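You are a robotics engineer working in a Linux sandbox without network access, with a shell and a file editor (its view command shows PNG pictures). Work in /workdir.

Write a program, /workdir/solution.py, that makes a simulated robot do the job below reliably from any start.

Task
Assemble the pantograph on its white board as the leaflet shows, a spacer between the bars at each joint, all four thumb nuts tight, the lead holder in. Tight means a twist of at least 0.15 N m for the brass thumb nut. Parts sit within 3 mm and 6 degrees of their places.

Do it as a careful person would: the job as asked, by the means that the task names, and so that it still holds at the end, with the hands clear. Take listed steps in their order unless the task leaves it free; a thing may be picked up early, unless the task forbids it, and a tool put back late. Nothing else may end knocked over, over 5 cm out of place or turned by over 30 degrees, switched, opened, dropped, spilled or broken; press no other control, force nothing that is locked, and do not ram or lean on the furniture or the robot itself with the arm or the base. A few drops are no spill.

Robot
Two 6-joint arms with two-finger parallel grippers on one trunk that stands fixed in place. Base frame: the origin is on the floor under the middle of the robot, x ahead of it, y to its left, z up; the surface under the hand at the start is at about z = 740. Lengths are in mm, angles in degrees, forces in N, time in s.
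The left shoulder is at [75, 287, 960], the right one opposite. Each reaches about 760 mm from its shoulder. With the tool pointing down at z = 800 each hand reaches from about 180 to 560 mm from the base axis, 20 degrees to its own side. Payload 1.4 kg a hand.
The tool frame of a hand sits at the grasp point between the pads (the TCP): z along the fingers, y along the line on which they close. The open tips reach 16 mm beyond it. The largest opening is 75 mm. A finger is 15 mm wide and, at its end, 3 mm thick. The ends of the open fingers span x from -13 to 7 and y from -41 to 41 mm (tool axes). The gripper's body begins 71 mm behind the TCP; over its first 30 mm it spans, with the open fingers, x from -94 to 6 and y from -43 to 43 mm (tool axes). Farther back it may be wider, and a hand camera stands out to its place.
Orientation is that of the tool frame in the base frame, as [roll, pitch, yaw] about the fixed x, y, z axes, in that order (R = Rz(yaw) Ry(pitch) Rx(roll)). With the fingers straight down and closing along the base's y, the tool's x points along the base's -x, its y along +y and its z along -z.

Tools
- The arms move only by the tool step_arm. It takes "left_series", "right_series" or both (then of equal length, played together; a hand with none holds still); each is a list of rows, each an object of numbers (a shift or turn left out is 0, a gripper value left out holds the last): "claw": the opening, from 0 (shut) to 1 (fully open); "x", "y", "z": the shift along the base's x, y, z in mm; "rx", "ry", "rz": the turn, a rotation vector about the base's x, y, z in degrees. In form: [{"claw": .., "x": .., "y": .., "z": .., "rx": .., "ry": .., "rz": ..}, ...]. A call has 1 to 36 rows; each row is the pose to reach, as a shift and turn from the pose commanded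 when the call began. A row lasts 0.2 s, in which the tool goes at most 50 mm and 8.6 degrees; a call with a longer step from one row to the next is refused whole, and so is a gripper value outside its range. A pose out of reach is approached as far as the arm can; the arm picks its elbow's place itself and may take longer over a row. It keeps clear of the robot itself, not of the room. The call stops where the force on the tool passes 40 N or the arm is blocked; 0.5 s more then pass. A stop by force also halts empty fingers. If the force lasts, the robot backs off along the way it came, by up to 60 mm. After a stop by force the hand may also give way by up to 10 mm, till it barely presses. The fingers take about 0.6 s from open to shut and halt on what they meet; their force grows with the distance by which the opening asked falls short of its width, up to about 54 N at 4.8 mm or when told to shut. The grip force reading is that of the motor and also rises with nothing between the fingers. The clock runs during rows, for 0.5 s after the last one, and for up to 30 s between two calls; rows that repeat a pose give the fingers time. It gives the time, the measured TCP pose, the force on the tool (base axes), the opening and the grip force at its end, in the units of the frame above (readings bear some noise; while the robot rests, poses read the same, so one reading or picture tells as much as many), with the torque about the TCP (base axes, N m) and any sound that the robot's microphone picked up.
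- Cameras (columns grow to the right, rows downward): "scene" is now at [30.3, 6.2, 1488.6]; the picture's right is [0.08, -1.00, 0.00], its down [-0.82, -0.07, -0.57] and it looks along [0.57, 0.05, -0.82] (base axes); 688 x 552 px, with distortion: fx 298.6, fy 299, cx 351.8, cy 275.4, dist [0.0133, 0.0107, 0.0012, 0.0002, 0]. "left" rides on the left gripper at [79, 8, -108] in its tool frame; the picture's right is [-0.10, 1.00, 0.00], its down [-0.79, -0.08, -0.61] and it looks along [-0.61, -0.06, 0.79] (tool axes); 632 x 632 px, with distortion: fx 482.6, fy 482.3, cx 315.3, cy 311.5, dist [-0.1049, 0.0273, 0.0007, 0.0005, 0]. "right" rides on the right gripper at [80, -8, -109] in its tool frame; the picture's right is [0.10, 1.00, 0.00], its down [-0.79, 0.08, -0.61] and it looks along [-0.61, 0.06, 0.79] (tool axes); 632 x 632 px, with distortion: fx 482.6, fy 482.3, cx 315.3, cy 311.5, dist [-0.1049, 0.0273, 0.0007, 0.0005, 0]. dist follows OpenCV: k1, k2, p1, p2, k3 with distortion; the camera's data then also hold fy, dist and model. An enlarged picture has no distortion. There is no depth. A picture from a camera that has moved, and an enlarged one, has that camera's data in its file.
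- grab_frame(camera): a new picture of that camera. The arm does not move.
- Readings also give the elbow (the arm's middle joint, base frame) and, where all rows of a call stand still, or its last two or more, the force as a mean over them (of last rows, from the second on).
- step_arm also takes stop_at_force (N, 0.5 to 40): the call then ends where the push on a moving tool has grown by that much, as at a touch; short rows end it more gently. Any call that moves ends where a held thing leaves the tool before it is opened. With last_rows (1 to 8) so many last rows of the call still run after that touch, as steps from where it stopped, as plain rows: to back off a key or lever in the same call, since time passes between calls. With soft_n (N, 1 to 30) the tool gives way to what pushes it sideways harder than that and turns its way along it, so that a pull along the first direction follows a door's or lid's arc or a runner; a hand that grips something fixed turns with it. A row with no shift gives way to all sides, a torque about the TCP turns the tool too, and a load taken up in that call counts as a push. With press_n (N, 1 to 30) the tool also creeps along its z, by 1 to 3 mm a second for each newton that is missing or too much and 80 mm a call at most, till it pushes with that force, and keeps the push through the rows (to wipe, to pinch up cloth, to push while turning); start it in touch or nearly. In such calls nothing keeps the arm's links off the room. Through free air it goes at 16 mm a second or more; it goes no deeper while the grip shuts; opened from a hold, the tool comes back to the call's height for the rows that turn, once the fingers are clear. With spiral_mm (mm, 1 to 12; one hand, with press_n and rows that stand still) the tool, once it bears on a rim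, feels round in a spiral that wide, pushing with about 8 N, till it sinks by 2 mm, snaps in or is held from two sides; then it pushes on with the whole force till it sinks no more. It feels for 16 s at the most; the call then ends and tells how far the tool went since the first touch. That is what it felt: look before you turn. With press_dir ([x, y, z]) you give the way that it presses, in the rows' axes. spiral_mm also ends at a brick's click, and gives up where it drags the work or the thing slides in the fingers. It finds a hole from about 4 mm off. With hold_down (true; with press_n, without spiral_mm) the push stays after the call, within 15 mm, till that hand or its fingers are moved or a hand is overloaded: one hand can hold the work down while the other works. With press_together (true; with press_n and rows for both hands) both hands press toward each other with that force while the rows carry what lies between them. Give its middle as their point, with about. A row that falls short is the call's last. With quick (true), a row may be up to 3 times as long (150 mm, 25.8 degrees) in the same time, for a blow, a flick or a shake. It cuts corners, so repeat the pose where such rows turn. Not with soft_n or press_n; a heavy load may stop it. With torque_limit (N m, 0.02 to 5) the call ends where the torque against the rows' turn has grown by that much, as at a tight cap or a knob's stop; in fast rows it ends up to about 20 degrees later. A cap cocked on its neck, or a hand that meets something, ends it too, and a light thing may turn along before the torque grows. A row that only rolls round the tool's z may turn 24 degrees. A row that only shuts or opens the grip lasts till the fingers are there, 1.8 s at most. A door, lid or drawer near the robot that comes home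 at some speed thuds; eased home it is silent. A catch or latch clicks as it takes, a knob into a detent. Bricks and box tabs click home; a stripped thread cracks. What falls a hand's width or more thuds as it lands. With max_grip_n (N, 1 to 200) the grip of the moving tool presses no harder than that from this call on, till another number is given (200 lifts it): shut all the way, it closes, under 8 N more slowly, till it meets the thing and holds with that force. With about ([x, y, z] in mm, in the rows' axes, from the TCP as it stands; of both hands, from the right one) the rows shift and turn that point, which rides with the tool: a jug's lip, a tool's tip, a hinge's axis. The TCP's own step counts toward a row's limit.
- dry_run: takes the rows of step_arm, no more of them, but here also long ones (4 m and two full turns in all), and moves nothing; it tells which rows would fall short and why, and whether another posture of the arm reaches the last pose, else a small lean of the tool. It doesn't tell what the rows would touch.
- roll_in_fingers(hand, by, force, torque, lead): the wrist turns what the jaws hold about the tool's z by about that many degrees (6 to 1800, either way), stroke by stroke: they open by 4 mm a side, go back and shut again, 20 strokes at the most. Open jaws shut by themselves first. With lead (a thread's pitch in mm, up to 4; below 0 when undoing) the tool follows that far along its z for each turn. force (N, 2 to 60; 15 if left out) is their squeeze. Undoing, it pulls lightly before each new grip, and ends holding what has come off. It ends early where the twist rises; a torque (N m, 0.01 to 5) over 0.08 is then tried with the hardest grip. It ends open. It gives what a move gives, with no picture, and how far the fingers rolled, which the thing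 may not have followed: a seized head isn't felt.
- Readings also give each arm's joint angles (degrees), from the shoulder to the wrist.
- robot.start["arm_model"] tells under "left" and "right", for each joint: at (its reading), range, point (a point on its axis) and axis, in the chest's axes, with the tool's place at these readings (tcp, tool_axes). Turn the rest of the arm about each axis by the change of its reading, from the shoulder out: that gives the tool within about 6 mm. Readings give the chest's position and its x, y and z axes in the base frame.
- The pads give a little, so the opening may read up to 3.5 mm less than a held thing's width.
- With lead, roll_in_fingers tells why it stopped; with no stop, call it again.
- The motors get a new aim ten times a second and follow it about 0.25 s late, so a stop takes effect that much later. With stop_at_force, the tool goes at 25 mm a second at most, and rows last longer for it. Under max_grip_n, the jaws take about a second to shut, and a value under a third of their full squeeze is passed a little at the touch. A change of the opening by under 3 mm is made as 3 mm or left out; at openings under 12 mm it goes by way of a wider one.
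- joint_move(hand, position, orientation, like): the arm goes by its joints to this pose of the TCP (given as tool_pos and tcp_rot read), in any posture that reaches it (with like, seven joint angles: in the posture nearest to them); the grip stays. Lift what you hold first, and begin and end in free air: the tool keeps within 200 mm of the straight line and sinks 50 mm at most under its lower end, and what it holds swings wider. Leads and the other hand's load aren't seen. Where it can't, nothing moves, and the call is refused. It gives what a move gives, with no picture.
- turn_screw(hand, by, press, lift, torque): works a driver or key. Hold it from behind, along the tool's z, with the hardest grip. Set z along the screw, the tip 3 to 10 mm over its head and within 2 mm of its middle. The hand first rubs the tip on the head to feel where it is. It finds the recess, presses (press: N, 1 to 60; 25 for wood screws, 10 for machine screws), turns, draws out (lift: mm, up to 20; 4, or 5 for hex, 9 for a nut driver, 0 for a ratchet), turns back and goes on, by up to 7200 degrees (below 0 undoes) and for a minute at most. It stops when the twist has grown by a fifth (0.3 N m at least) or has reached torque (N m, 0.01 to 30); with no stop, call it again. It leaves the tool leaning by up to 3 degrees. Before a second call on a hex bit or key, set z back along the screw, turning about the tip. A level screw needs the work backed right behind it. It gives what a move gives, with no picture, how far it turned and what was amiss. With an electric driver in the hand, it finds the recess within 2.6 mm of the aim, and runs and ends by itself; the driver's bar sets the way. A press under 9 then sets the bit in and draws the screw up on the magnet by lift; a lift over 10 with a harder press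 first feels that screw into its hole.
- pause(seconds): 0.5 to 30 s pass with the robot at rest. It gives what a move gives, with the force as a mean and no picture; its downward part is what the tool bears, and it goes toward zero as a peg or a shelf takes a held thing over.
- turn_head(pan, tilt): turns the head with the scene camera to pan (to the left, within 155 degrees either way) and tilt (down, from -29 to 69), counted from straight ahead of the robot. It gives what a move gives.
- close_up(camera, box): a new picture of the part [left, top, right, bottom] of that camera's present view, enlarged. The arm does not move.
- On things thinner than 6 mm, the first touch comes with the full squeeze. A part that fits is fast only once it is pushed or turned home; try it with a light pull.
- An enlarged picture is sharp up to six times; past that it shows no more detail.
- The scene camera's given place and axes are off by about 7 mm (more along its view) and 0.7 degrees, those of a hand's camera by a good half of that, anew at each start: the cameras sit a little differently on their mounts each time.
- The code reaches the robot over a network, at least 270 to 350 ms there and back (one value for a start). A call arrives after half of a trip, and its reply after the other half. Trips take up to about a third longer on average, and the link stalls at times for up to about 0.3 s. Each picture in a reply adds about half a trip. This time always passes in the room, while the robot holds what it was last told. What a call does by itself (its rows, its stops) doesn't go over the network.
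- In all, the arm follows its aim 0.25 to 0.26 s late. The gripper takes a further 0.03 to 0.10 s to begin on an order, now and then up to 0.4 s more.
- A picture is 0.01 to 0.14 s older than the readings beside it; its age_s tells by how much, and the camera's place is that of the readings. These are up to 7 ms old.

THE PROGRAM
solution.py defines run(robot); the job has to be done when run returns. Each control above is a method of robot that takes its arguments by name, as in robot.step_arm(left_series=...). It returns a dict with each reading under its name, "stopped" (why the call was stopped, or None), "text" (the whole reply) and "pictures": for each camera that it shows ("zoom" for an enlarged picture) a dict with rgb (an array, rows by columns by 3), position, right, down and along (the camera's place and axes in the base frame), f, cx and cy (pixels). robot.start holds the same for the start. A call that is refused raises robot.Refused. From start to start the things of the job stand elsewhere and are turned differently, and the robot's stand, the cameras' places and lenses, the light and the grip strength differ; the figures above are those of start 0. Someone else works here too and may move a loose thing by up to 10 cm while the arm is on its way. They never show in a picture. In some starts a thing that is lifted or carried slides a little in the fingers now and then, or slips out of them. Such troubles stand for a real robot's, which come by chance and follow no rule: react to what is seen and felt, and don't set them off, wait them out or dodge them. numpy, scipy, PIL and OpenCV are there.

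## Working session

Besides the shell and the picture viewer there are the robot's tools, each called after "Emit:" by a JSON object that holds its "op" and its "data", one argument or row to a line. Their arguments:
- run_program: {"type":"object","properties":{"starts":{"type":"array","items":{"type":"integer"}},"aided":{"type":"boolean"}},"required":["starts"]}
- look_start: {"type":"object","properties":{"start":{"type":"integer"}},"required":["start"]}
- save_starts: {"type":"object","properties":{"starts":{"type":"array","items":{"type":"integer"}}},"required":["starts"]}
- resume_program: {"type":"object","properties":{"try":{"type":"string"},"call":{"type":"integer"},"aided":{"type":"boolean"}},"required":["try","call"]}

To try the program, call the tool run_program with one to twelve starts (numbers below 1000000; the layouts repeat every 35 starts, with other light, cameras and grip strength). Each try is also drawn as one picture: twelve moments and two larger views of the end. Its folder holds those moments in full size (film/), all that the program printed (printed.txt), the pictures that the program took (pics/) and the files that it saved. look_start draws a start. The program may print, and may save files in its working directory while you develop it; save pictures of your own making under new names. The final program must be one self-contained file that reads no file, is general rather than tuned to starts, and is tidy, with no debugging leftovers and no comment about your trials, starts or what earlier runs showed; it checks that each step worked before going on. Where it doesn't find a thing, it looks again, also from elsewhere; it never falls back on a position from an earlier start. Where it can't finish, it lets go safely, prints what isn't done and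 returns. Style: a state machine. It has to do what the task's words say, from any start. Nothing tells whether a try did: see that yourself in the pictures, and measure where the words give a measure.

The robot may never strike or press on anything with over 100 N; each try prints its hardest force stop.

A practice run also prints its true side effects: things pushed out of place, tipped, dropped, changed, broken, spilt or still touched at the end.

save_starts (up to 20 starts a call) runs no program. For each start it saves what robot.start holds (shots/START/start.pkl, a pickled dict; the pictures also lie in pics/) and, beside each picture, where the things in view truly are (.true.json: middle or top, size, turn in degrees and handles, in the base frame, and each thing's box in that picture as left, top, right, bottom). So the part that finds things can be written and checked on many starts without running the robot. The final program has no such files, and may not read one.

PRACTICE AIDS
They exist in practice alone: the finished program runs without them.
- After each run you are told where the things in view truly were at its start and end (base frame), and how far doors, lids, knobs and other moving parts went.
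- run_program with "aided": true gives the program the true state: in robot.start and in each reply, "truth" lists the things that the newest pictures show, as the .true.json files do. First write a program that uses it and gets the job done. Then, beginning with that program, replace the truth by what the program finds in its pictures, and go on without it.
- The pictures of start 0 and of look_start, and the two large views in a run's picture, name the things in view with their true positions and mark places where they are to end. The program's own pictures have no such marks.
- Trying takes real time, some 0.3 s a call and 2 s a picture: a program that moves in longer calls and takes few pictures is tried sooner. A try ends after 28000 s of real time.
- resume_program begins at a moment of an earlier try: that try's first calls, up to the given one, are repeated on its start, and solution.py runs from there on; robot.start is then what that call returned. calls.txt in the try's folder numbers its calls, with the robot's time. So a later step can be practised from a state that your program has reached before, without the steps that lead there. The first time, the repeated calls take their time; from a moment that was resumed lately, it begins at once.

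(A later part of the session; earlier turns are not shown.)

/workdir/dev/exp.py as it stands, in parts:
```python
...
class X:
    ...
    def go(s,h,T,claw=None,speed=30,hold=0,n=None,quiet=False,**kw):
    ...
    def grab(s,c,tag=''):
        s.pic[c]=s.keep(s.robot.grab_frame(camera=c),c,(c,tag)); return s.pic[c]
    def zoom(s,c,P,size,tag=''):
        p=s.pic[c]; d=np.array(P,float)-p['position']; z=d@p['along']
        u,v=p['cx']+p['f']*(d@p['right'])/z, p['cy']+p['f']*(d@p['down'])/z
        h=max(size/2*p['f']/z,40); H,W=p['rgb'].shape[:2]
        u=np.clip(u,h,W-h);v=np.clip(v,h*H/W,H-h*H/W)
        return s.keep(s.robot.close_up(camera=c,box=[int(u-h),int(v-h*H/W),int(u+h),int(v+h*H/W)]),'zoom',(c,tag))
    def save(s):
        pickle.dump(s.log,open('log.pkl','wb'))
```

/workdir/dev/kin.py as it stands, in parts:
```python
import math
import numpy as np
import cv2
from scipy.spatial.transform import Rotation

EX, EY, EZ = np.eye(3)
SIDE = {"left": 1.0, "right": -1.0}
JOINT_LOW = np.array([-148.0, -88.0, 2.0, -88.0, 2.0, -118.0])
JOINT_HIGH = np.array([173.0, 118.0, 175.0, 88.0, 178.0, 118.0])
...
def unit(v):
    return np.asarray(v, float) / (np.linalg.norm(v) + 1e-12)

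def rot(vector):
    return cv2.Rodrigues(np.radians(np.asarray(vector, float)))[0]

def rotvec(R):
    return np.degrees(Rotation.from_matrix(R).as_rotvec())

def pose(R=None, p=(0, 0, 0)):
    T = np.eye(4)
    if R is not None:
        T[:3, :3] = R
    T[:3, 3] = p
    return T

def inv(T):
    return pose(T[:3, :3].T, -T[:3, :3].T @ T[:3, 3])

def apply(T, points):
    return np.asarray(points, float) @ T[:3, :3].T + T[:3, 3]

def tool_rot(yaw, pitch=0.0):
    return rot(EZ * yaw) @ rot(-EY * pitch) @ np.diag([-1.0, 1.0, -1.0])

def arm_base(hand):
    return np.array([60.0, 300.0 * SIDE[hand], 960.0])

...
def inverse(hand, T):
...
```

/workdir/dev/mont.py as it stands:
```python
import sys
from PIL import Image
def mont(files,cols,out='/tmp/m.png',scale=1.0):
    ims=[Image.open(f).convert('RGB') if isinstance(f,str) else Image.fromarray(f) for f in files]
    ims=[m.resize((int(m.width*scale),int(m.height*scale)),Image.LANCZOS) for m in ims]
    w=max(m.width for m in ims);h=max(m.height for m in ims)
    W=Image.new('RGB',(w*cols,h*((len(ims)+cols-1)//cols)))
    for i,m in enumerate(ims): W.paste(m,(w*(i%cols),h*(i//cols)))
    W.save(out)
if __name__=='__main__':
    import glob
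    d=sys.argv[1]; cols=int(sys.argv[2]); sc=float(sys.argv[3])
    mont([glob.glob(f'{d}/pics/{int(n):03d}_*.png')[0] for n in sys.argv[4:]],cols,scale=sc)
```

View /tmp/m2.png

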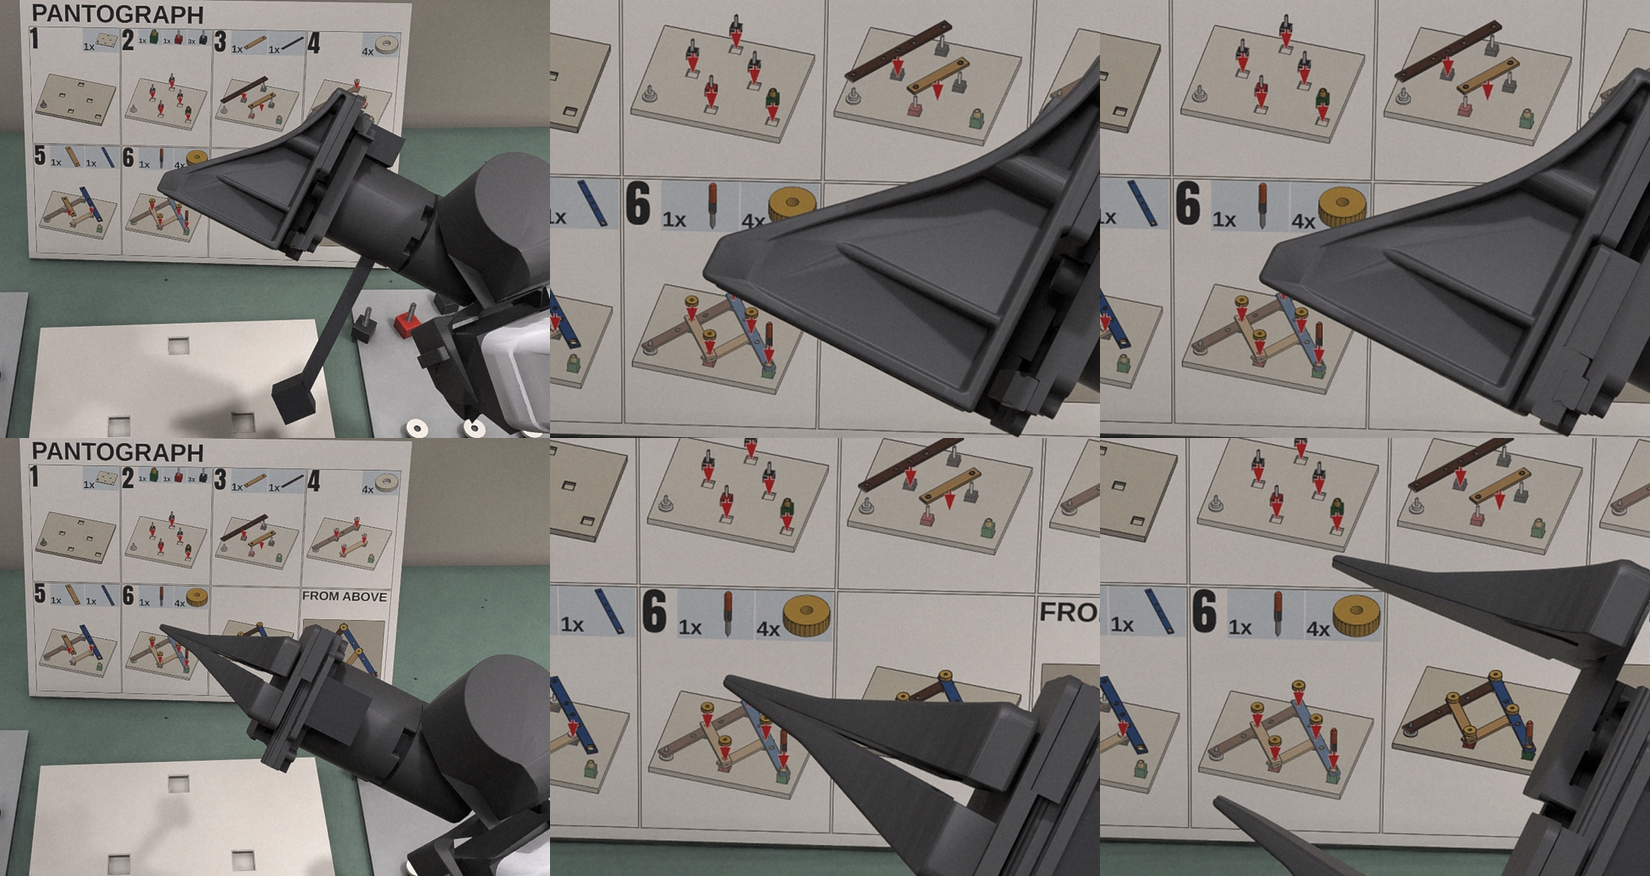

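View /tmp/m.png

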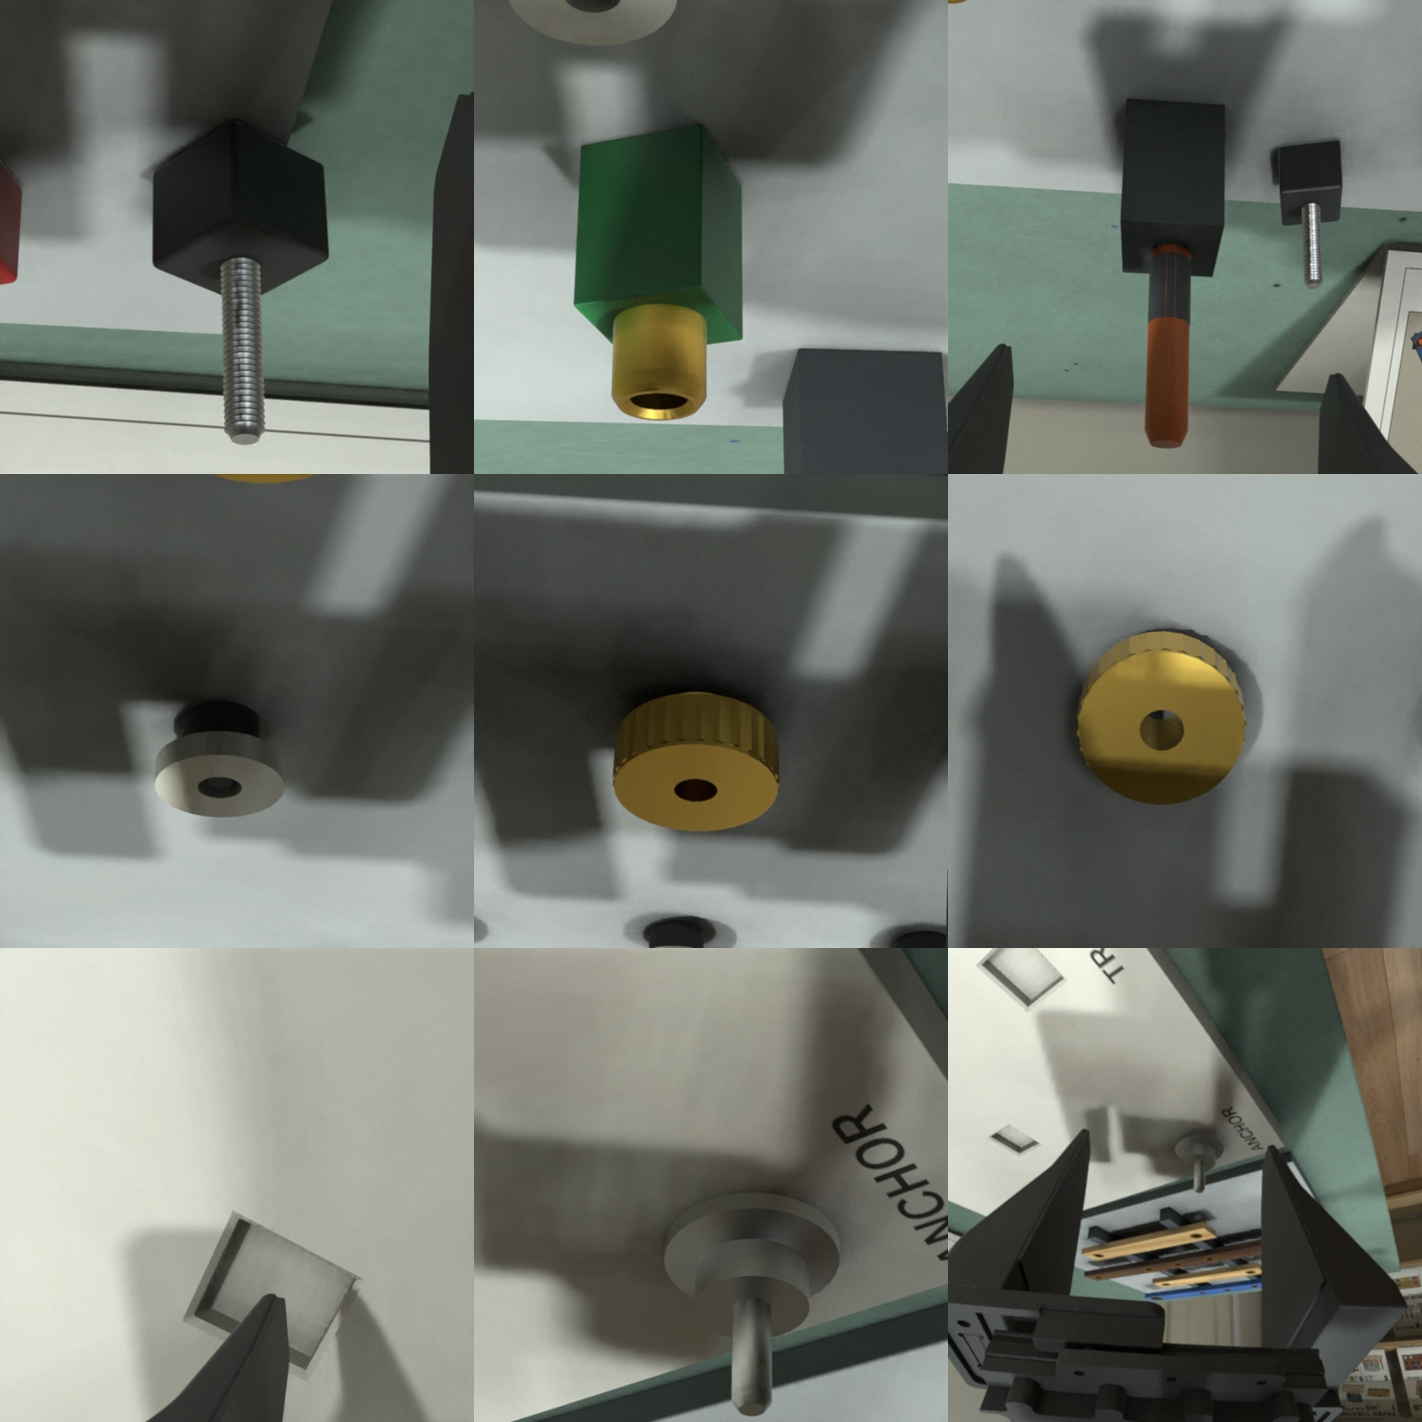

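```bash
cd /workdir/dev && cat > vis.py <<'E'
class View:
    """One picture with its lens and the pose of its camera."""

    def __init__(self, picture, camera=None):
        self.rgb = np.asarray(picture["rgb"])
        self.focal = np.array([picture["f"], picture.get("fy", picture["f"])], float)
        self.centre = np.array([picture["cx"], picture["cy"]], float)
        self.dist = np.asarray(picture.get("dist", np.zeros(5)), float)
        axes = np.column_stack([picture["right"], picture["down"], picture["along"]])
        u, _, v = np.linalg.svd(axes)
        self.told = pose(u @ v, picture["position"])
        self.camera = self.told if camera is None else camera
        self.size = np.array(self.rgb.shape[1::-1])
        self._tone, self._tensors = None, {}

    def project(self, points):
        p = apply(inv(self.camera), points)
        xy = p[..., :2] / np.maximum(p[..., 2:], 1.0)
        x, y = xy[..., 0], xy[..., 1]
        r2 = np.minimum(x * x + y * y, 2.5)
        k1, k2, p1, p2, _ = self.dist
        gain = 1 + k1 * r2 + k2 * r2 * r2
        bent = np.stack([x * gain + 2 * p1 * x * y + p2 * (r2 + 2 * x * x),
                         y * gain + p1 * (r2 + 2 * y * y) + 2 * p2 * x * y], -1)
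        return bent * self.focal + self.centre

    def rays(self, pixels):
        matrix = np.array([[self.focal[0], 0, self.centre[0]], [0, self.focal[1], self.centre[1]], [0, 0, 1]])
        xy = cv2.undistortPoints(np.asarray(pixels, float).reshape(-1, 1, 2), matrix, self.dist)[:, 0]
        return np.c_[xy, np.ones(len(xy))] @ self.camera[:3, :3].T

    def on_plane(self, pixels, z):
        rays, eye = self.rays(pixels), self.camera[:3, 3]
        return eye + rays * ((z - eye[2]) / rays[:, 2])[:, None]

    def scale(self, point):
        """Pixels to the millimetre at a point."""
        return self.focal[0] / max(apply(inv(self.camera), point)[2], 20.0)

    def inside(self, pixels, border=3):
        return np.all((pixels > border) & (pixels < self.size - 1 - border), axis=-1)

    @property
    def tone(self):
        if self._tone is None:
            self._tone = np.log(cv2.GaussianBlur(self.rgb.astype(np.float32), (0, 0), 0.6) + 40.0)
        return self._tone

    def tensor(self, blur):
        """Products of the colour gradients, scaled so that a step reads about its height."""
        if blur not in self._tensors:
            soft = cv2.GaussianBlur(self.tone, (0, 0), blur)
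            gain = 2.5 * math.hypot(blur, 1.0) / 8
            gx, gy = cv2.Sobel(soft, cv2.CV_32F, 1, 0) * gain, cv2.Sobel(soft, cv2.CV_32F, 0, 1) * gain
            self._tensors[blur] = np.dstack([(gx * gx).mean(2), (gx * gy).mean(2), (gy * gy).mean(2)])
        return self._tensors[blur]


def sample(image, pixels):
    flat = np.asarray(pixels, np.float32).reshape(-1, 2)
    pad = -len(flat) % 1024
    grid = np.r_[flat, np.zeros((pad, 2), np.float32)].reshape(-1, 1024, 2)
    out = cv2.remap(image, grid[..., 0], grid[..., 1], cv2.INTER_LINEAR, borderMode=cv2.BORDER_REPLICATE)
    return out.reshape(len(flat) + pad, -1)[:len(flat)].reshape(pixels.shape[:-1] + (-1,))
E
cat > devlib.py <<'E'
import os,json,glob,pickle
from PIL import Image
from kin import *
from mont import mont
np.set_printoptions(suppress=True,linewidth=170,precision=2)
D=os.path.dirname(os.path.abspath(__file__))
exec(open(D+'/vis.py').read())
def loadpic(run,n):
    f=glob.glob(f'/workdir/runs/{run}*/pics/{n:03d}_*.png')[0]
    p=json.load(open(f[:-4]+'.json')); p['rgb']=np.array(Image.open(f).convert('RGB')); return p
E
python3 - <<'E'
from devlib import *
v=View(loadpic('003',8))
# board top corners (from the enlarged picture)
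px=np.array([[769-688,498],[1325-688,494],[1266-688,132],[814-688,135]],float)
for z in (750,752,754): 
    P=v.on_plane(px,z); print(P.round(1).tolist(), np.linalg.norm(P-np.roll(P,1,0),axis=1))
obj=np.array([[-125,148,0],[-125,-148,0],[125,-148,0],[125,148,0]],float)
K=np.array([[v.focal[0],0,v.centre[0]],[0,v.focal[1],v.centre[1]],[0,0,1]])
ok,r,t=cv2.solvePnP(obj,px,K,None)
v.camera=inv(pose(cv2.Rodrigues(r)[0],t[:,0])); print(v.camera, v.project(obj)-px)
g=np.stack(np.meshgrid(np.arange(160,-160,-0.25),np.arange(135,-135,-0.25)),-1)
im=sample(v.rgb,v.project(np.dstack([g[...,1],g[...,0],0*g[...,0]])))
for k in range(0,1280,40): im[:8,k]=0
Image.fromarray(im).save('/tmp/m.png')
E
```

```text
[[430.2, 137.2, 750.0], [432.2, -159.6, 750.0], [682.9, -158.2, 750.0], [680.6, 139.6, 750.0]] [250.37 296.84 250.68 297.86]
[[429.2, 136.9, 752.0], [431.2, -159.2, 752.0], [681.2, -157.8, 752.0], [678.9, 139.3, 752.0]] [249.7  296.06 250.02 297.07]
[[428.2, 136.5, 754.0], [430.2, -158.8, 754.0], [679.5, -157.4, 754.0], [677.2, 138.9, 754.0]] [249.04 295.27 249.35 296.29]
[[  -0.01   -0.67    0.74 -512.07]
 [  -1.      0.01   -0.01   14.45]
 [   0.     -0.74   -0.67  754.36]
 [   0.      0.      0.      1.  ]] [[-0.35  0.22]
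 [ 0.29 -0.06]
 [-0.61  0.03]
 [ 0.69 -0.23]]
```

View /tmp/m.png

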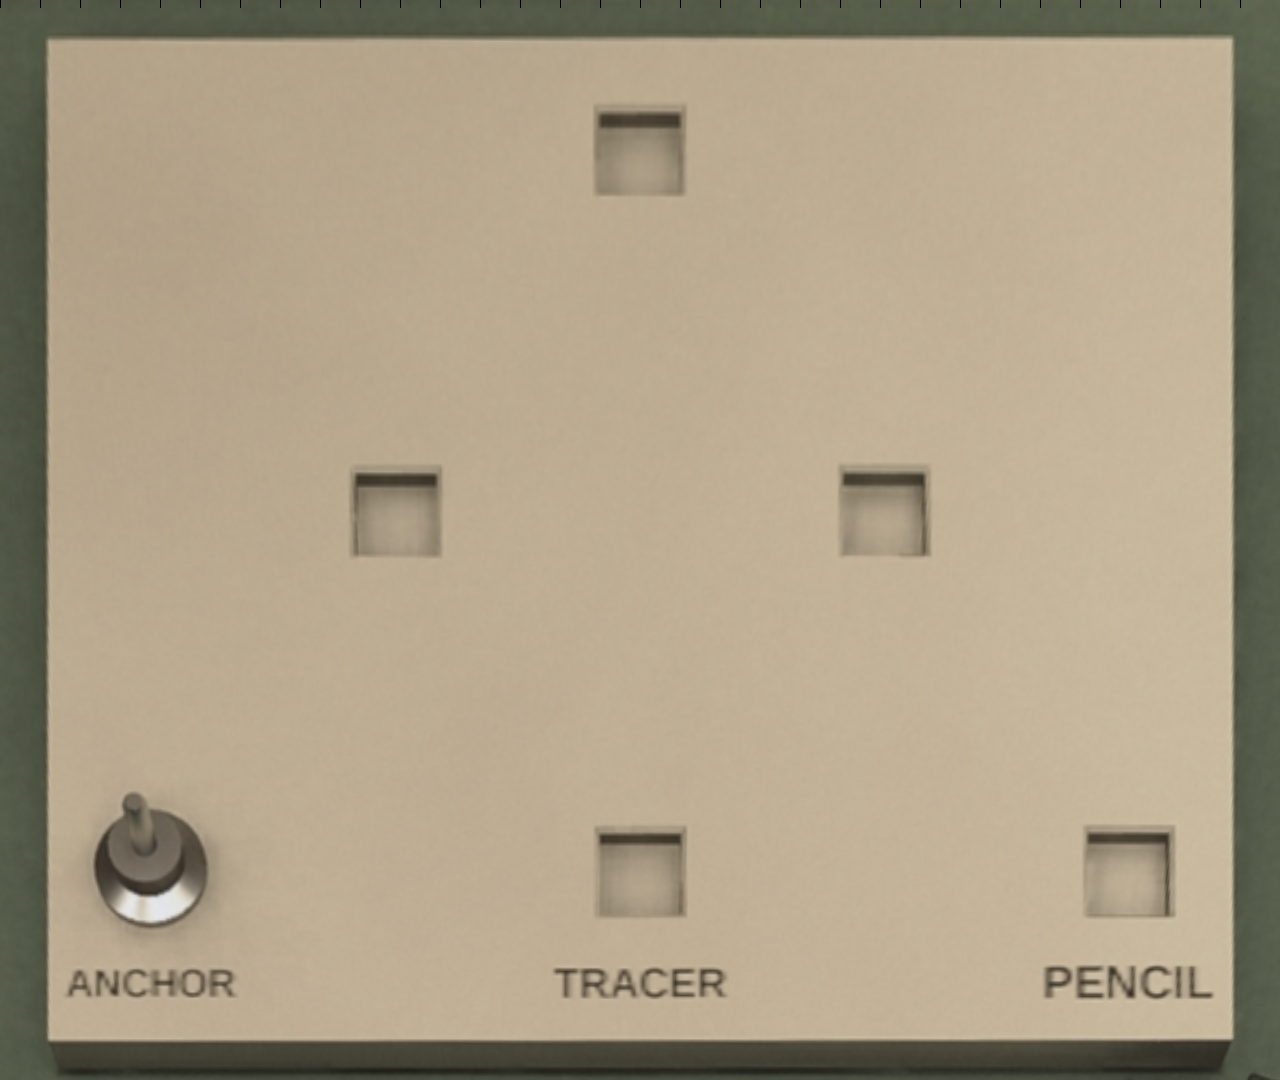

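```bash
cd /workdir/dev && cat > shapes.py <<'E'
class Shape:
    """A rigid thing as convex solids (for hiding and touching) and sampled edges (for fitting)."""

    STEP = 0.5

    def __init__(self):
        self.solids = []
        self.edges = np.zeros((0, 14))

    def _add(self, points, tangents, first, second, radius, mode):
        columns = [np.broadcast_to(c, points.shape) for c in (points, tangents, first, second)]
        extra = np.broadcast_to([radius, mode], (len(points), 2))
        self.edges = np.r_[self.edges, np.hstack(columns + [extra])]
        return self

    def line(self, a, b, first=(0, 0, 1), second=(0, 0, 0), radius=0.0, mode=CONVEX):
        a, b = np.asarray(a, float), np.asarray(b, float)
        count = max(1, int(np.linalg.norm(b - a) / self.STEP))
        points = a + np.outer((np.arange(count) + 0.5) / count, b - a)
        return self._add(points, unit(b - a), first, second, radius, mode)

    def ring(self, radius, z, up=1.0, out=1.0, mode=CONVEX, at=(0, 0)):
        angles = np.linspace(0, 2 * np.pi, int(2 * np.pi * radius / self.STEP), endpoint=False)
        radial = np.c_[np.cos(angles), np.sin(angles), 0 * angles]
        return self._add(radial * radius + [at[0], at[1], z], np.cross(EZ, radial), EZ * up, radial * out, 0.0, mode)

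    def rod(self, radius, low, high, at=(0, 0)):
        for mode in (ROD_LEFT, ROD_RIGHT):
            self.line([*at, low], [*at, high], (0, 0, 0), (0, 0, 0), radius, mode)
        return self

    def hull(self, points):
        points = np.asarray(points, float)
        planes = np.unique(np.round(ConvexHull(points).equations, 5), axis=0)
        centre = (points.min(0) + points.max(0)) / 2
        self.solids.append((planes, centre, np.linalg.norm(points - centre, axis=1).max(), points))
        return self

    def block(self, low, high):
        return self.hull(list(itertools.product(*zip(low, high))))

    def drum(self, radius, low, high, at=(0, 0)):
        angles = np.radians(np.arange(0, 360, 22.5))
        return self.hull([[at[0] + radius * math.cos(a), at[1] + radius * math.sin(a), z]
                          for a in angles for z in (low, high)])

    def box(self, low, high, radius=0.0, foot=True):
        """A block with its twelve edges, rounded by radius; those of its foot may be left out."""
        inner = np.array([low, high], float) + [[radius], [-radius]]
        for k in range(3):
            i, j = (k + 1) % 3, (k + 2) % 3
            for si, sj in itertools.product((0, 1), (0, 1)):
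                ends = inner.copy()
                ends[:, i], ends[:, j] = inner[si, i], inner[sj, j]
                if foot or ends[1, 2] > inner[0, 2]:
                    self.line(*ends, np.eye(3)[i] * (2 * si - 1), np.eye(3)[j] * (2 * sj - 1), radius)
        return self.block(low, high)

    def outline(self, eye, stride=1):
        """The edge points and tangents that face an eye, and which way is out on the silhouette."""
        e = self.edges[stride // 2::stride]
        point, tangent, first, second, radius, mode = e[:, :3], e[:, 3:6], e[:, 6:9], e[:, 9:12], e[:, 12:13], e[:, 13]
        ray = eye - point
        ray /= np.linalg.norm(ray, axis=1, keepdims=True)
        facing = np.c_[(first * ray).sum(1), (second * ray).sum(1)]
        seen = facing > 0.02
        is_rod = mode >= ROD_LEFT
        keep = np.where(mode == CONCAVE, (facing > 0.12).all(1), seen.any(1) | is_rod)
        across = np.cross(tangent, ray)
        length = np.linalg.norm(across, axis=1, keepdims=True)
        across /= length + 1e-9
        sign = np.where(is_rod, np.where(mode == ROD_LEFT, 1.0, -1.0), np.sign((across * (first + second)).sum(1)))
        crease = seen.all(1)
        out = np.where(crease[:, None], (first + second) * 0.7071, across * sign[:, None])
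        keep &= length[:, 0] > 0.2
        rim = (~crease & (np.abs(second).sum(1) > 0) | is_rod)[:, None]
        return (point + radius * out)[keep], tangent[keep], (out * rim)[keep]


def hidden(points, eye, things, margin=-0.35):
    """Which points lie behind one of the things, as seen from the eye."""
    result = np.zeros(len(points), bool)
    for shape, T, *grow in things:
        to_local = inv(T)
        start, rays = apply(to_local, eye), (points - eye) @ T[:3, :3]
        length2 = (rays * rays).sum(1)
        extra = grow[0] if grow else margin
        for planes, centre, radius, _ in shape.solids:
            share = np.clip(rays @ (centre - start) / length2, 0, 1)
            near = ((start + rays * share[:, None] - centre) ** 2).sum(1) < (radius + abs(extra)) ** 2
            index = np.flatnonzero(near & ~result)
            if len(index):
                slope = rays[index] @ planes[:, :3].T
                cut = (extra - planes[:, :3] @ start - planes[:, 3]) / np.where(np.abs(slope) < 1e-9, 1e-9, slope)
                enter = np.where(slope <= -1e-9, cut, 0).max(1)
                leave = np.where(slope > -1e-9, cut, 1).min(1)
                result[index] = np.maximum(enter, 0) < np.minimum(leave, 1)
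    return result
E
cat > parts.py <<'E'
LINK_X, LINK_Y = 90.2, 61.2
LINK = math.hypot(LINK_X, LINK_Y)
ROW = -82.8
SPOTS = {"anchor": (ROW, 2 * LINK_Y), "tracer": (ROW, 0.0), "pencil": (ROW, -2 * LINK_Y),
         "left": (ROW + LINK_X, LINK_Y), "right": (ROW + LINK_X, -LINK_Y), "top": (ROW + 2 * LINK_X, 0.0)}
BOARD_TOP, POCKET_DEPTH = 12.0, 6.0


def make_board():
    shape = Shape().box([-125, -148, -BOARD_TOP], [125, 148, 0], foot=False)
    at = SPOTS["anchor"]
    shape.ring(14, 2, at=at).ring(9, 12, at=at).rod(9, 5, 12, at).rod(3, 14, 32, at).ring(2, 34, at=at)
    return shape.drum(14, 0, 2, at).drum(9, 2, 12, at).drum(3, 12, 34, at)


def make_pocket(outer=11.4, inner=10.4, chamfer=1.0, depth=POCKET_DEPTH):
    shape = Shape()
    for out in (EX, EY, -EX, -EY):
        along = np.cross(EZ, out)
        shape.line(out * outer - along * 10, out * outer + along * 10)
        for z, reach in ((chamfer, 8.0), (depth, 5.5)):
            middle = out * inner - EZ * z
            shape.line(middle - along * reach, middle + along * reach, EZ, -out, mode=CONCAVE)
    return shape


def make_pivot(block=18.0, r=0.7, stud=3.0, length=47.0, tip=2.0):
    shape = Shape().box([-10, -10, 0], [10, 10, block], r)
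    return shape.rod(stud, block + 1, length - 1.5).ring(tip, length).drum(3, block, length)


def make_socket(block=29.0, r=0.3, sleeve=7.0, length=41.0, lip=6.0):
    shape = Shape().box([-10, -10, 0], [10, 10, block], r)
    shape.rod(sleeve, block + 0.5, length - 2).ring(lip, length).ring(sleeve, block, mode=CONCAVE)
    return shape.drum(sleeve, block, length)


def make_spacer(radius=10.0, hole=3.3, height=4.0):
    shape = Shape().ring(radius, height).ring(radius, 0, up=-1).ring(hole, height, out=0).ring(hole, 0, up=-1, out=0)
    return shape.rod(radius, 0.5, height - 0.5).drum(radius, 0, height)


def make_nut(radius=12.3, hole=3.3, foot=3.0, height=13.0):
    shape = Shape().ring(radius, height).ring(radius, foot, up=-1).ring(hole, height, out=0)
    return shape.rod(radius, foot + 0.5, height - 0.5).drum(radius, foot, height).drum(7, 0, foot)
E
cat > fit.py <<'E'
def visible_edges(view, things, covers=(), spacing=4.0):
    """Edge points of the things that the view shows: points, tangents and outward directions."""
    eye = view.camera[:3, 3]
    found = [(np.zeros((0, 3)),) * 3]
    for shape, T in things:
        stride = int(np.clip(spacing / view.scale(T[:3, 3]) / Shape.STEP, 1, 24))
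        points, tangents, outward = shape.outline(apply(inv(T), eye), stride)
        found.append((apply(T, points), tangents @ T[:3, :3].T, outward @ T[:3, :3].T))
    points, tangents, outward = (np.concatenate(part) for part in zip(*found))
    local = apply(inv(view.camera), points)
    keep = (local[:, 2] > 30) & (np.abs(local[:, :2]).max(1) < 1.3 * local[:, 2]) & view.inside(view.project(points), 5)
    points, tangents, outward = points[keep], tangents[keep], outward[keep]
    keep = ~hidden(points, eye, list(things) + list(covers))
    return points[keep], tangents[keep], outward[keep]


def edge_normals(view, points, tangents):
    pixels = view.project(points)
    along = view.project(points + 0.2 * tangents) - pixels
    along /= np.linalg.norm(along, axis=-1, keepdims=True) + 1e-9
    return pixels, np.stack([-along[..., 1], along[..., 0]], -1)


def edge_strength(tensor, pixels, normals):
    """Between 0 and 1: how clearly an edge of that direction runs through each pixel."""
    J = sample(tensor, pixels)
    nx, ny = normals[..., 0], normals[..., 1]
    across = np.maximum(J[..., 0] * nx * nx + 2 * J[..., 1] * nx * ny + J[..., 2] * ny * ny, 0)
    height = np.sqrt(across)
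    return height / (height + 0.08) * (across / (J[..., 0] + J[..., 2] + 1e-5)) ** 3


def nearest_edges(view, pixels, normals, reach):
    """For each point the offset along its normal to the likeliest edge, and that edge's height."""
    steps = np.arange(-math.ceil(reach) - 2, math.ceil(reach) + 3.0)
    along = normals[:, ::-1] * [1, -1]
    line = pixels[:, None] + steps[None, :, None] * normals[:, None]
    profile = sum(sample(view.tone, line + k * along[:, None]) for k in (-2.0, -1.0, 0.0, 1.0, 2.0)) / 5
    slope = np.sqrt(((profile[:, 2:] - profile[:, :-2]) ** 2).mean(2))
    before, middle, after = slope[:, :-2], slope[:, 1:-1], slope[:, 2:]
    peak = (middle >= before) & (middle > after)
    merit = peak * middle / (middle + 0.1) * np.exp(-0.7 * (steps[2:-2] / reach) ** 2)
    best = np.arange(len(pixels)), merit.argmax(1)
    shift = 0.5 * (before[best] - after[best]) / (before[best] - 2 * middle[best] + after[best] - 1e-9)
    return steps[2:-2][best[1]] + np.clip(shift, -0.5, 0.5), middle[best] * peak[best]


def twist(frame, vector):
    """The motion by a shift (mm) and a turn (degrees) that are given in a frame."""
    return frame @ pose(rot(vector[3:]), vector[:3]) @ inv(frame)


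def moved(things, motion):
    return [(shape, motion @ T, *rest) for shape, T, *rest in things]


@dataclass
class Fit:
    motion: np.ndarray
    vector: np.ndarray
    spread: np.ndarray
    support: float
    count: int


def fit_edges(views, things, frame, sigma, covers=(), start=None, reach=(6, 4, 3, 2, 2), noise=1.0):
    """Moves the things as one body till their edges lie on those of the views.

    sigma is the expected size of the motion along and about the axes of the frame.
    """
    vector = np.zeros(6) if start is None else np.array(start, float)
    prior = np.diag(1 / np.maximum(sigma, 1e-4) ** 2)
    information, support, count = prior, 0.0, 0
    for width in reach:
        motion = twist(frame, vector)
        rows, misses, heights = [np.zeros((0, 6))], [np.zeros(0)], [np.zeros(0)]
        for view in views:
            points, tangents, _ = visible_edges(view, moved(things, motion), covers)
            if not len(points):
                continue
            pixels, normals = edge_normals(view, points, tangents)
            miss, height = nearest_edges(view, pixels, normals, width)
            rest = apply(inv(motion), points)
            rows.append(np.column_stack([((view.project(apply(twist(frame, vector + 0.02 * e), rest)) - pixels)
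                                          * normals).sum(1) / 0.02 for e in np.eye(6)]))
            misses.append(miss)
            heights.append(height)
        J, miss, height = np.concatenate(rows), np.concatenate(misses), np.concatenate(heights)
        count = len(miss)
        if count < 8:
            return Fit(motion, vector, np.asarray(sigma, float), 0.0, count)
        trust = height ** 2 / (height ** 2 + 0.04 ** 2) / noise ** 2
        step = np.zeros(6)
        for tolerance in np.geomspace(width * 0.6, max(0.6, width * 0.25), 5):
            weight = trust / (1 + ((miss - J @ step) / tolerance) ** 2) ** 2
            information = J.T @ (J * weight[:, None]) + prior
            step = np.linalg.solve(information, J.T @ (weight * miss) - prior @ vector)
        vector = vector + step
        support = float(np.mean((np.abs(miss - J @ step) < 1.2) & (height > 0.025)))
    return Fit(twist(frame, vector), vector, np.sqrt(np.diag(np.linalg.inv(information))), support, count)


def search_edges(view, things, frame, vectors, covers=(), blur=1.5, limit=260):
    """The edge strength that the things gather under each of many trial motions."""
    points, tangents, _ = visible_edges(view, things, covers)
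    if len(points) < 8:
        return np.zeros(len(vectors))
    chosen = np.linspace(0, len(points) - 1, min(limit, len(points))).astype(int)
    local, ways = apply(inv(frame), points[chosen]), tangents[chosen] @ frame[:3, :3]
    scores = []
    for part in np.array_split(np.asarray(vectors, float), len(vectors) // 1500 + 1):
        turn = frame[:3, :3] @ Rotation.from_rotvec(np.radians(part[:, 3:])).as_matrix()
        trial = local @ turn.transpose(0, 2, 1) + apply(frame, part[:, :3])[:, None]
        pixels, normals = edge_normals(view, trial, ways @ turn.transpose(0, 2, 1))
        scores.append((edge_strength(view.tensor(blur), pixels, normals) * view.inside(pixels)).mean(1))
    return np.concatenate(scores)


def grid(*ranges):
    """All combinations of the values -half ... half in steps, for pairs (half, step)."""
    axes = [np.arange(-int(half / step), int(half / step) + 1) * step if half else [0.0] for half, step in ranges]
    return np.array(list(itertools.product(*axes)), float)
E
sed -i 's/^import math$/import itertools\nimport math\nfrom dataclasses import dataclass/; s/^from scipy.spatial.transform import Rotation/from scipy.optimize import least_squares\nfrom scipy.spatial import ConvexHull\nfrom scipy.spatial.transform import Rotation/' kin.py
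sed -i 's/^EX, EY, EZ = np.eye(3)/EX, EY, EZ = np.eye(3)\nCONVEX, CONCAVE, ROD_LEFT, ROD_RIGHT = range(4)/' kin.py
cat > devlib.py <<'E'
import os,json,glob,pickle
from PIL import Image
from kin import *
from mont import mont
np.set_printoptions(suppress=True,linewidth=170,precision=2)
D=os.path.dirname(os.path.abspath(__file__))
for _f in open(D+'/order.txt').read().split()[1:]:
    exec(compile(open(D+'/'+_f).read(),_f,'exec'))
def loadpic(run,n):
    f=glob.glob(f'/workdir/runs/{run}*/pics/{n:03d}_*.png')[0]
    p=json.load(open(f[:-4]+'.json')); p['rgb']=np.array(Image.open(f).convert('RGB')); return p
def loadlog(run):
    return pickle.load(open(glob.glob(f'/workdir/runs/{run}*/log.pkl')[0],'rb'))
def draw(view,things,covers=(),up=1,img=None,col=(255,0,255),gamma=0.7):
    if img is None:
        img=cv2.resize(((view.rgb/255.)**gamma*255).astype(np.uint8),None,fx=up,fy=up,interpolation=cv2.INTER_CUBIC)
    p=view.project(visible_edges(view,things,covers)[0])
    for u in (p+0.5)*up-0.5: cv2.circle(img,(int(u[0]*16),int(u[1]*16)),10,col,-1,cv2.LINE_AA,4)
    return img
E
echo "kin.py vis.py shapes.py parts.py fit.py" > order.txt
python3 - <<'E'
from devlib import *
# rough orientation of the part close-ups: fit each with a free pose
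out=[]
for n,mk,P,yaw in [(26,make_pivot,[544,-192,749],56),(33,make_socket,[486,-380,749],113),(45,make_spacer,[428,-280,757],0),(51,make_nut,[348,-280,749],0),(57,make_nut,[348,-280,749],0),(58-0,None,None,None)][:5]:
    v=View(loadpic('006',n)); T=pose(rot(EZ*yaw),P); sh=mk()
    F=pose(v.camera[:3,:3],T[:3,3]+[0,0,10])
    G=grid((22,0.6),(22,0.6),(0,1),(0,1),(0,1),(0,1))
    s=search_edges(v,[(sh,T)],F,G,blur=4.0)
    f=fit_edges([v],[(sh,T)],F,np.array([9,9,9,5,5,5.]),start=G[s.argmax()],reach=(16,12,8,6,4,3,2))
    print(n,G[s.argmax()],s.max(),f.vector,f.spread,f.support,f.count)
    out.append(draw(v,[(sh,f.motion@T)]))
mont(out,3,scale=0.8)
E
```

```text
26 [0.6 8.4 0.  0.  0.  0. ] 0.5316963778314363 [ 1.15  8.91 11.43 -0.47 -0.79 -1.16] [0.02 0.02 0.19 0.15 0.18 0.1 ] 0.6415525114155252 438
33 [-7.8  4.8  0.   0.   0.   0. ] 0.4679886126872255 [-8.47  5.08  6.73 -1.5  -1.05 -2.56] [0.01 0.03 0.17 0.15 0.07 0.05] 0.6414728682170543 516
45 [-2.4  7.2  0.   0.   0.   0. ] 0.5468665993824086 [-2.61  6.51  5.94 -2.69 -1.18 -1.46] [0.02 0.03 0.36 0.18 3.73 1.63] 0.9156118143459916 237
51 [-2.4  4.8  0.   0.   0.   0. ] 0.6248885815502639 [-2.2   5.13  3.57 -2.84  3.8  -3.63] [0.02 0.02 0.25 0.14 2.24 1.22] 0.6897689768976898 303
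57 [-3.6 -0.6  0.   0.   0.   0. ] 0.6727369078460448 [-3.98 -0.64  6.71 -3.73  2.66 -6.73] [0.02 0.02 0.2  0.22 0.82 1.72] 0.7804054054054054 296
```

View /tmp/m.png

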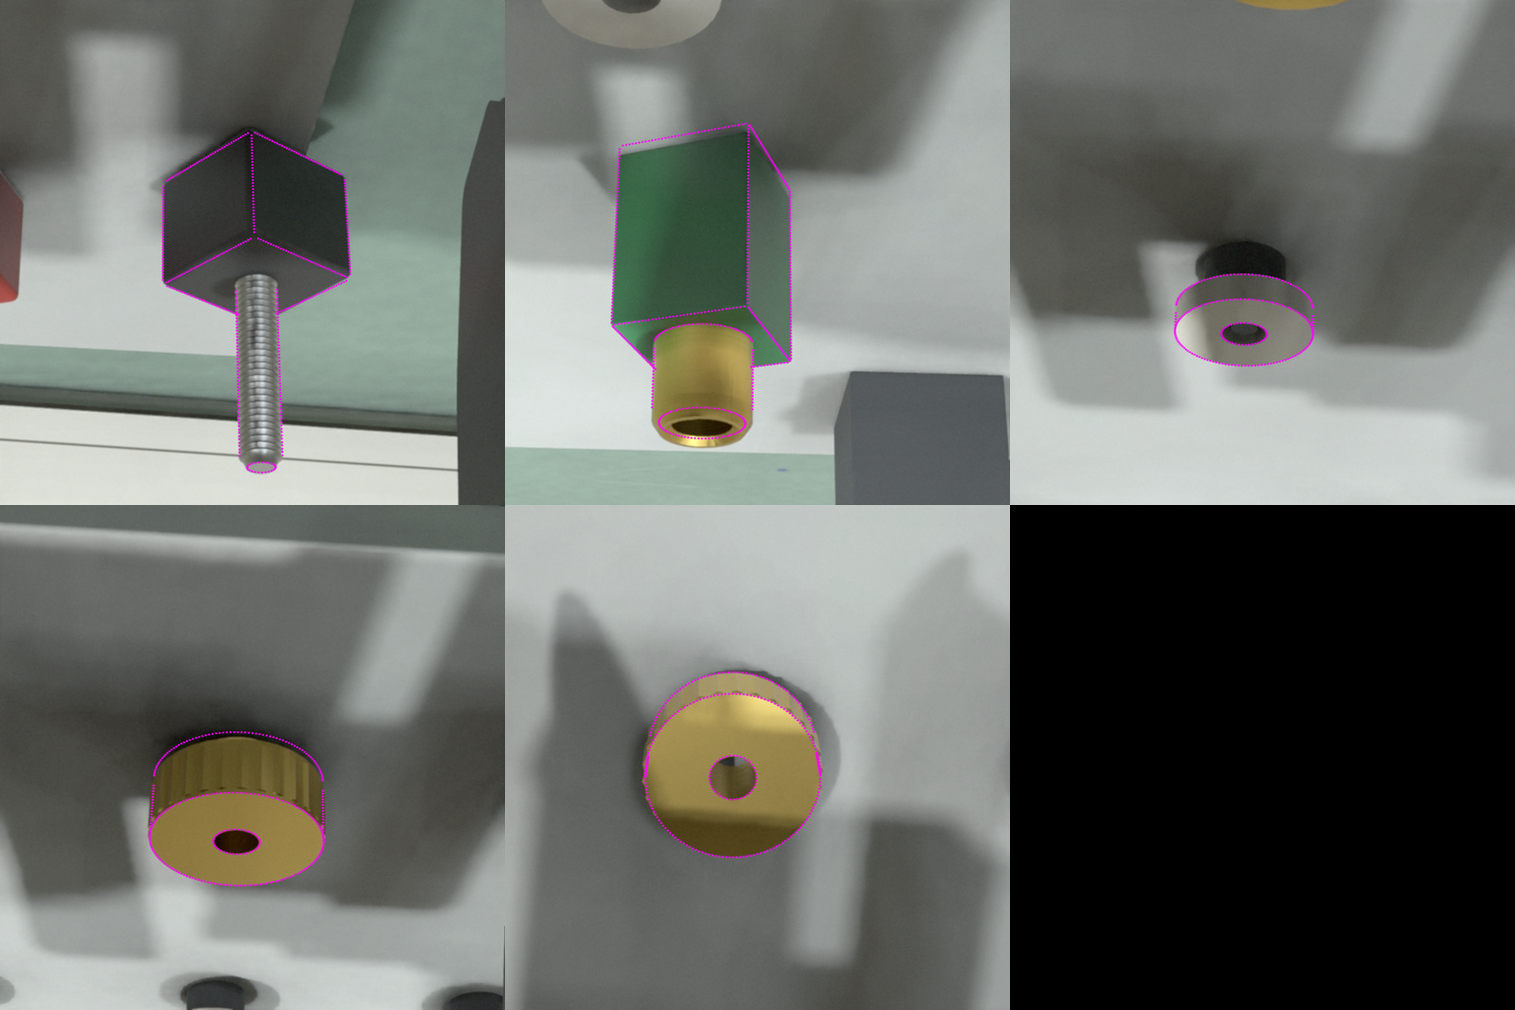

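```bash
cd /workdir/dev && cat kin.py exp.py > ../solution.py; cat >> ../solution.py <<'E'
def run(robot):
    x=X(robot)
    B=np.array([t for t in robot.start['truth'] if t['name']=='pantograph board'][0]['centre'])
    park={h:pose(tool_rot(45*SIDE[h],5),[240,480*SIDE[h],960]) for h in SIDE}
    for h in SIDE: x.go(h,park[h])
    x.r=robot.turn_head(pan=float(np.degrees(np.arctan2(B[1],B[0]))),tilt=58)
    p=x.grab('scene'); r=robot.grab_frame(camera='scene'); print(r.keys(), r['text'])
    x.zoom('scene',B,380,'board')
    for dx in (-65,65):
        for dy in (-80,80): x.zoom('scene',B+[dx,dy,-10],200,'board')
    x.zoom('scene',B+[0,-320,-10],450,'mat');x.zoom('scene',B+[0,310,-10],400,'bars')
    rng=np.random.default_rng(1)
    for h in SIDE:
        n=0
        while n<26:
            P=B+[rng.uniform(-120,60),rng.uniform(-110,110),0];P[2]=rng.uniform(825,890)
            d=P-arm_base(h);az=np.degrees(np.arctan2(d[1],d[0]))
            T=pose(tool_rot(az+rng.uniform(-70,70),rng.uniform(-10,35)),P)
            ok=True
            for k in np.linspace(0,1,12)[1:]:
                C=x.cmd[h];M=pose(rot(k*rotvec(T[:3,:3]@C[:3,:3].T))@C[:3,:3],C[:3,3]+k*(P-C[:3,3]))
                q,sp=inverse(h,M)
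                if sp<4 or (q<JOINT_LOW+3).any() or (q>JOINT_HIGH-3).any(): ok=False
            if not ok or apply(T,[[-95,40,-70],[-95,-40,-70],[-110,0,-240]])[:,0].max()>B[0]+170: continue
            n+=1
            x.go(h,T,hold=1)
            x.grab(h)
            if n%6==0:
                for s in ([0,0,0,0,0,4],[0,0,0,0,0,-4],[0,6,0,0,0,0],[0,-6,0,0,0,0]):
                    s=np.array(s,float)
                    x.go(h,T@pose(rot(s[3:]),s[:3])); x.go(h,T); x.grab(h,'rep')
        x.go(h,pose(x.cmd[h][:3,:3],[*x.cmd[h][:2,3]*0.9,900]))
        x.go(h,park[h])
    x.save()
E
```

```text
(no output)
```

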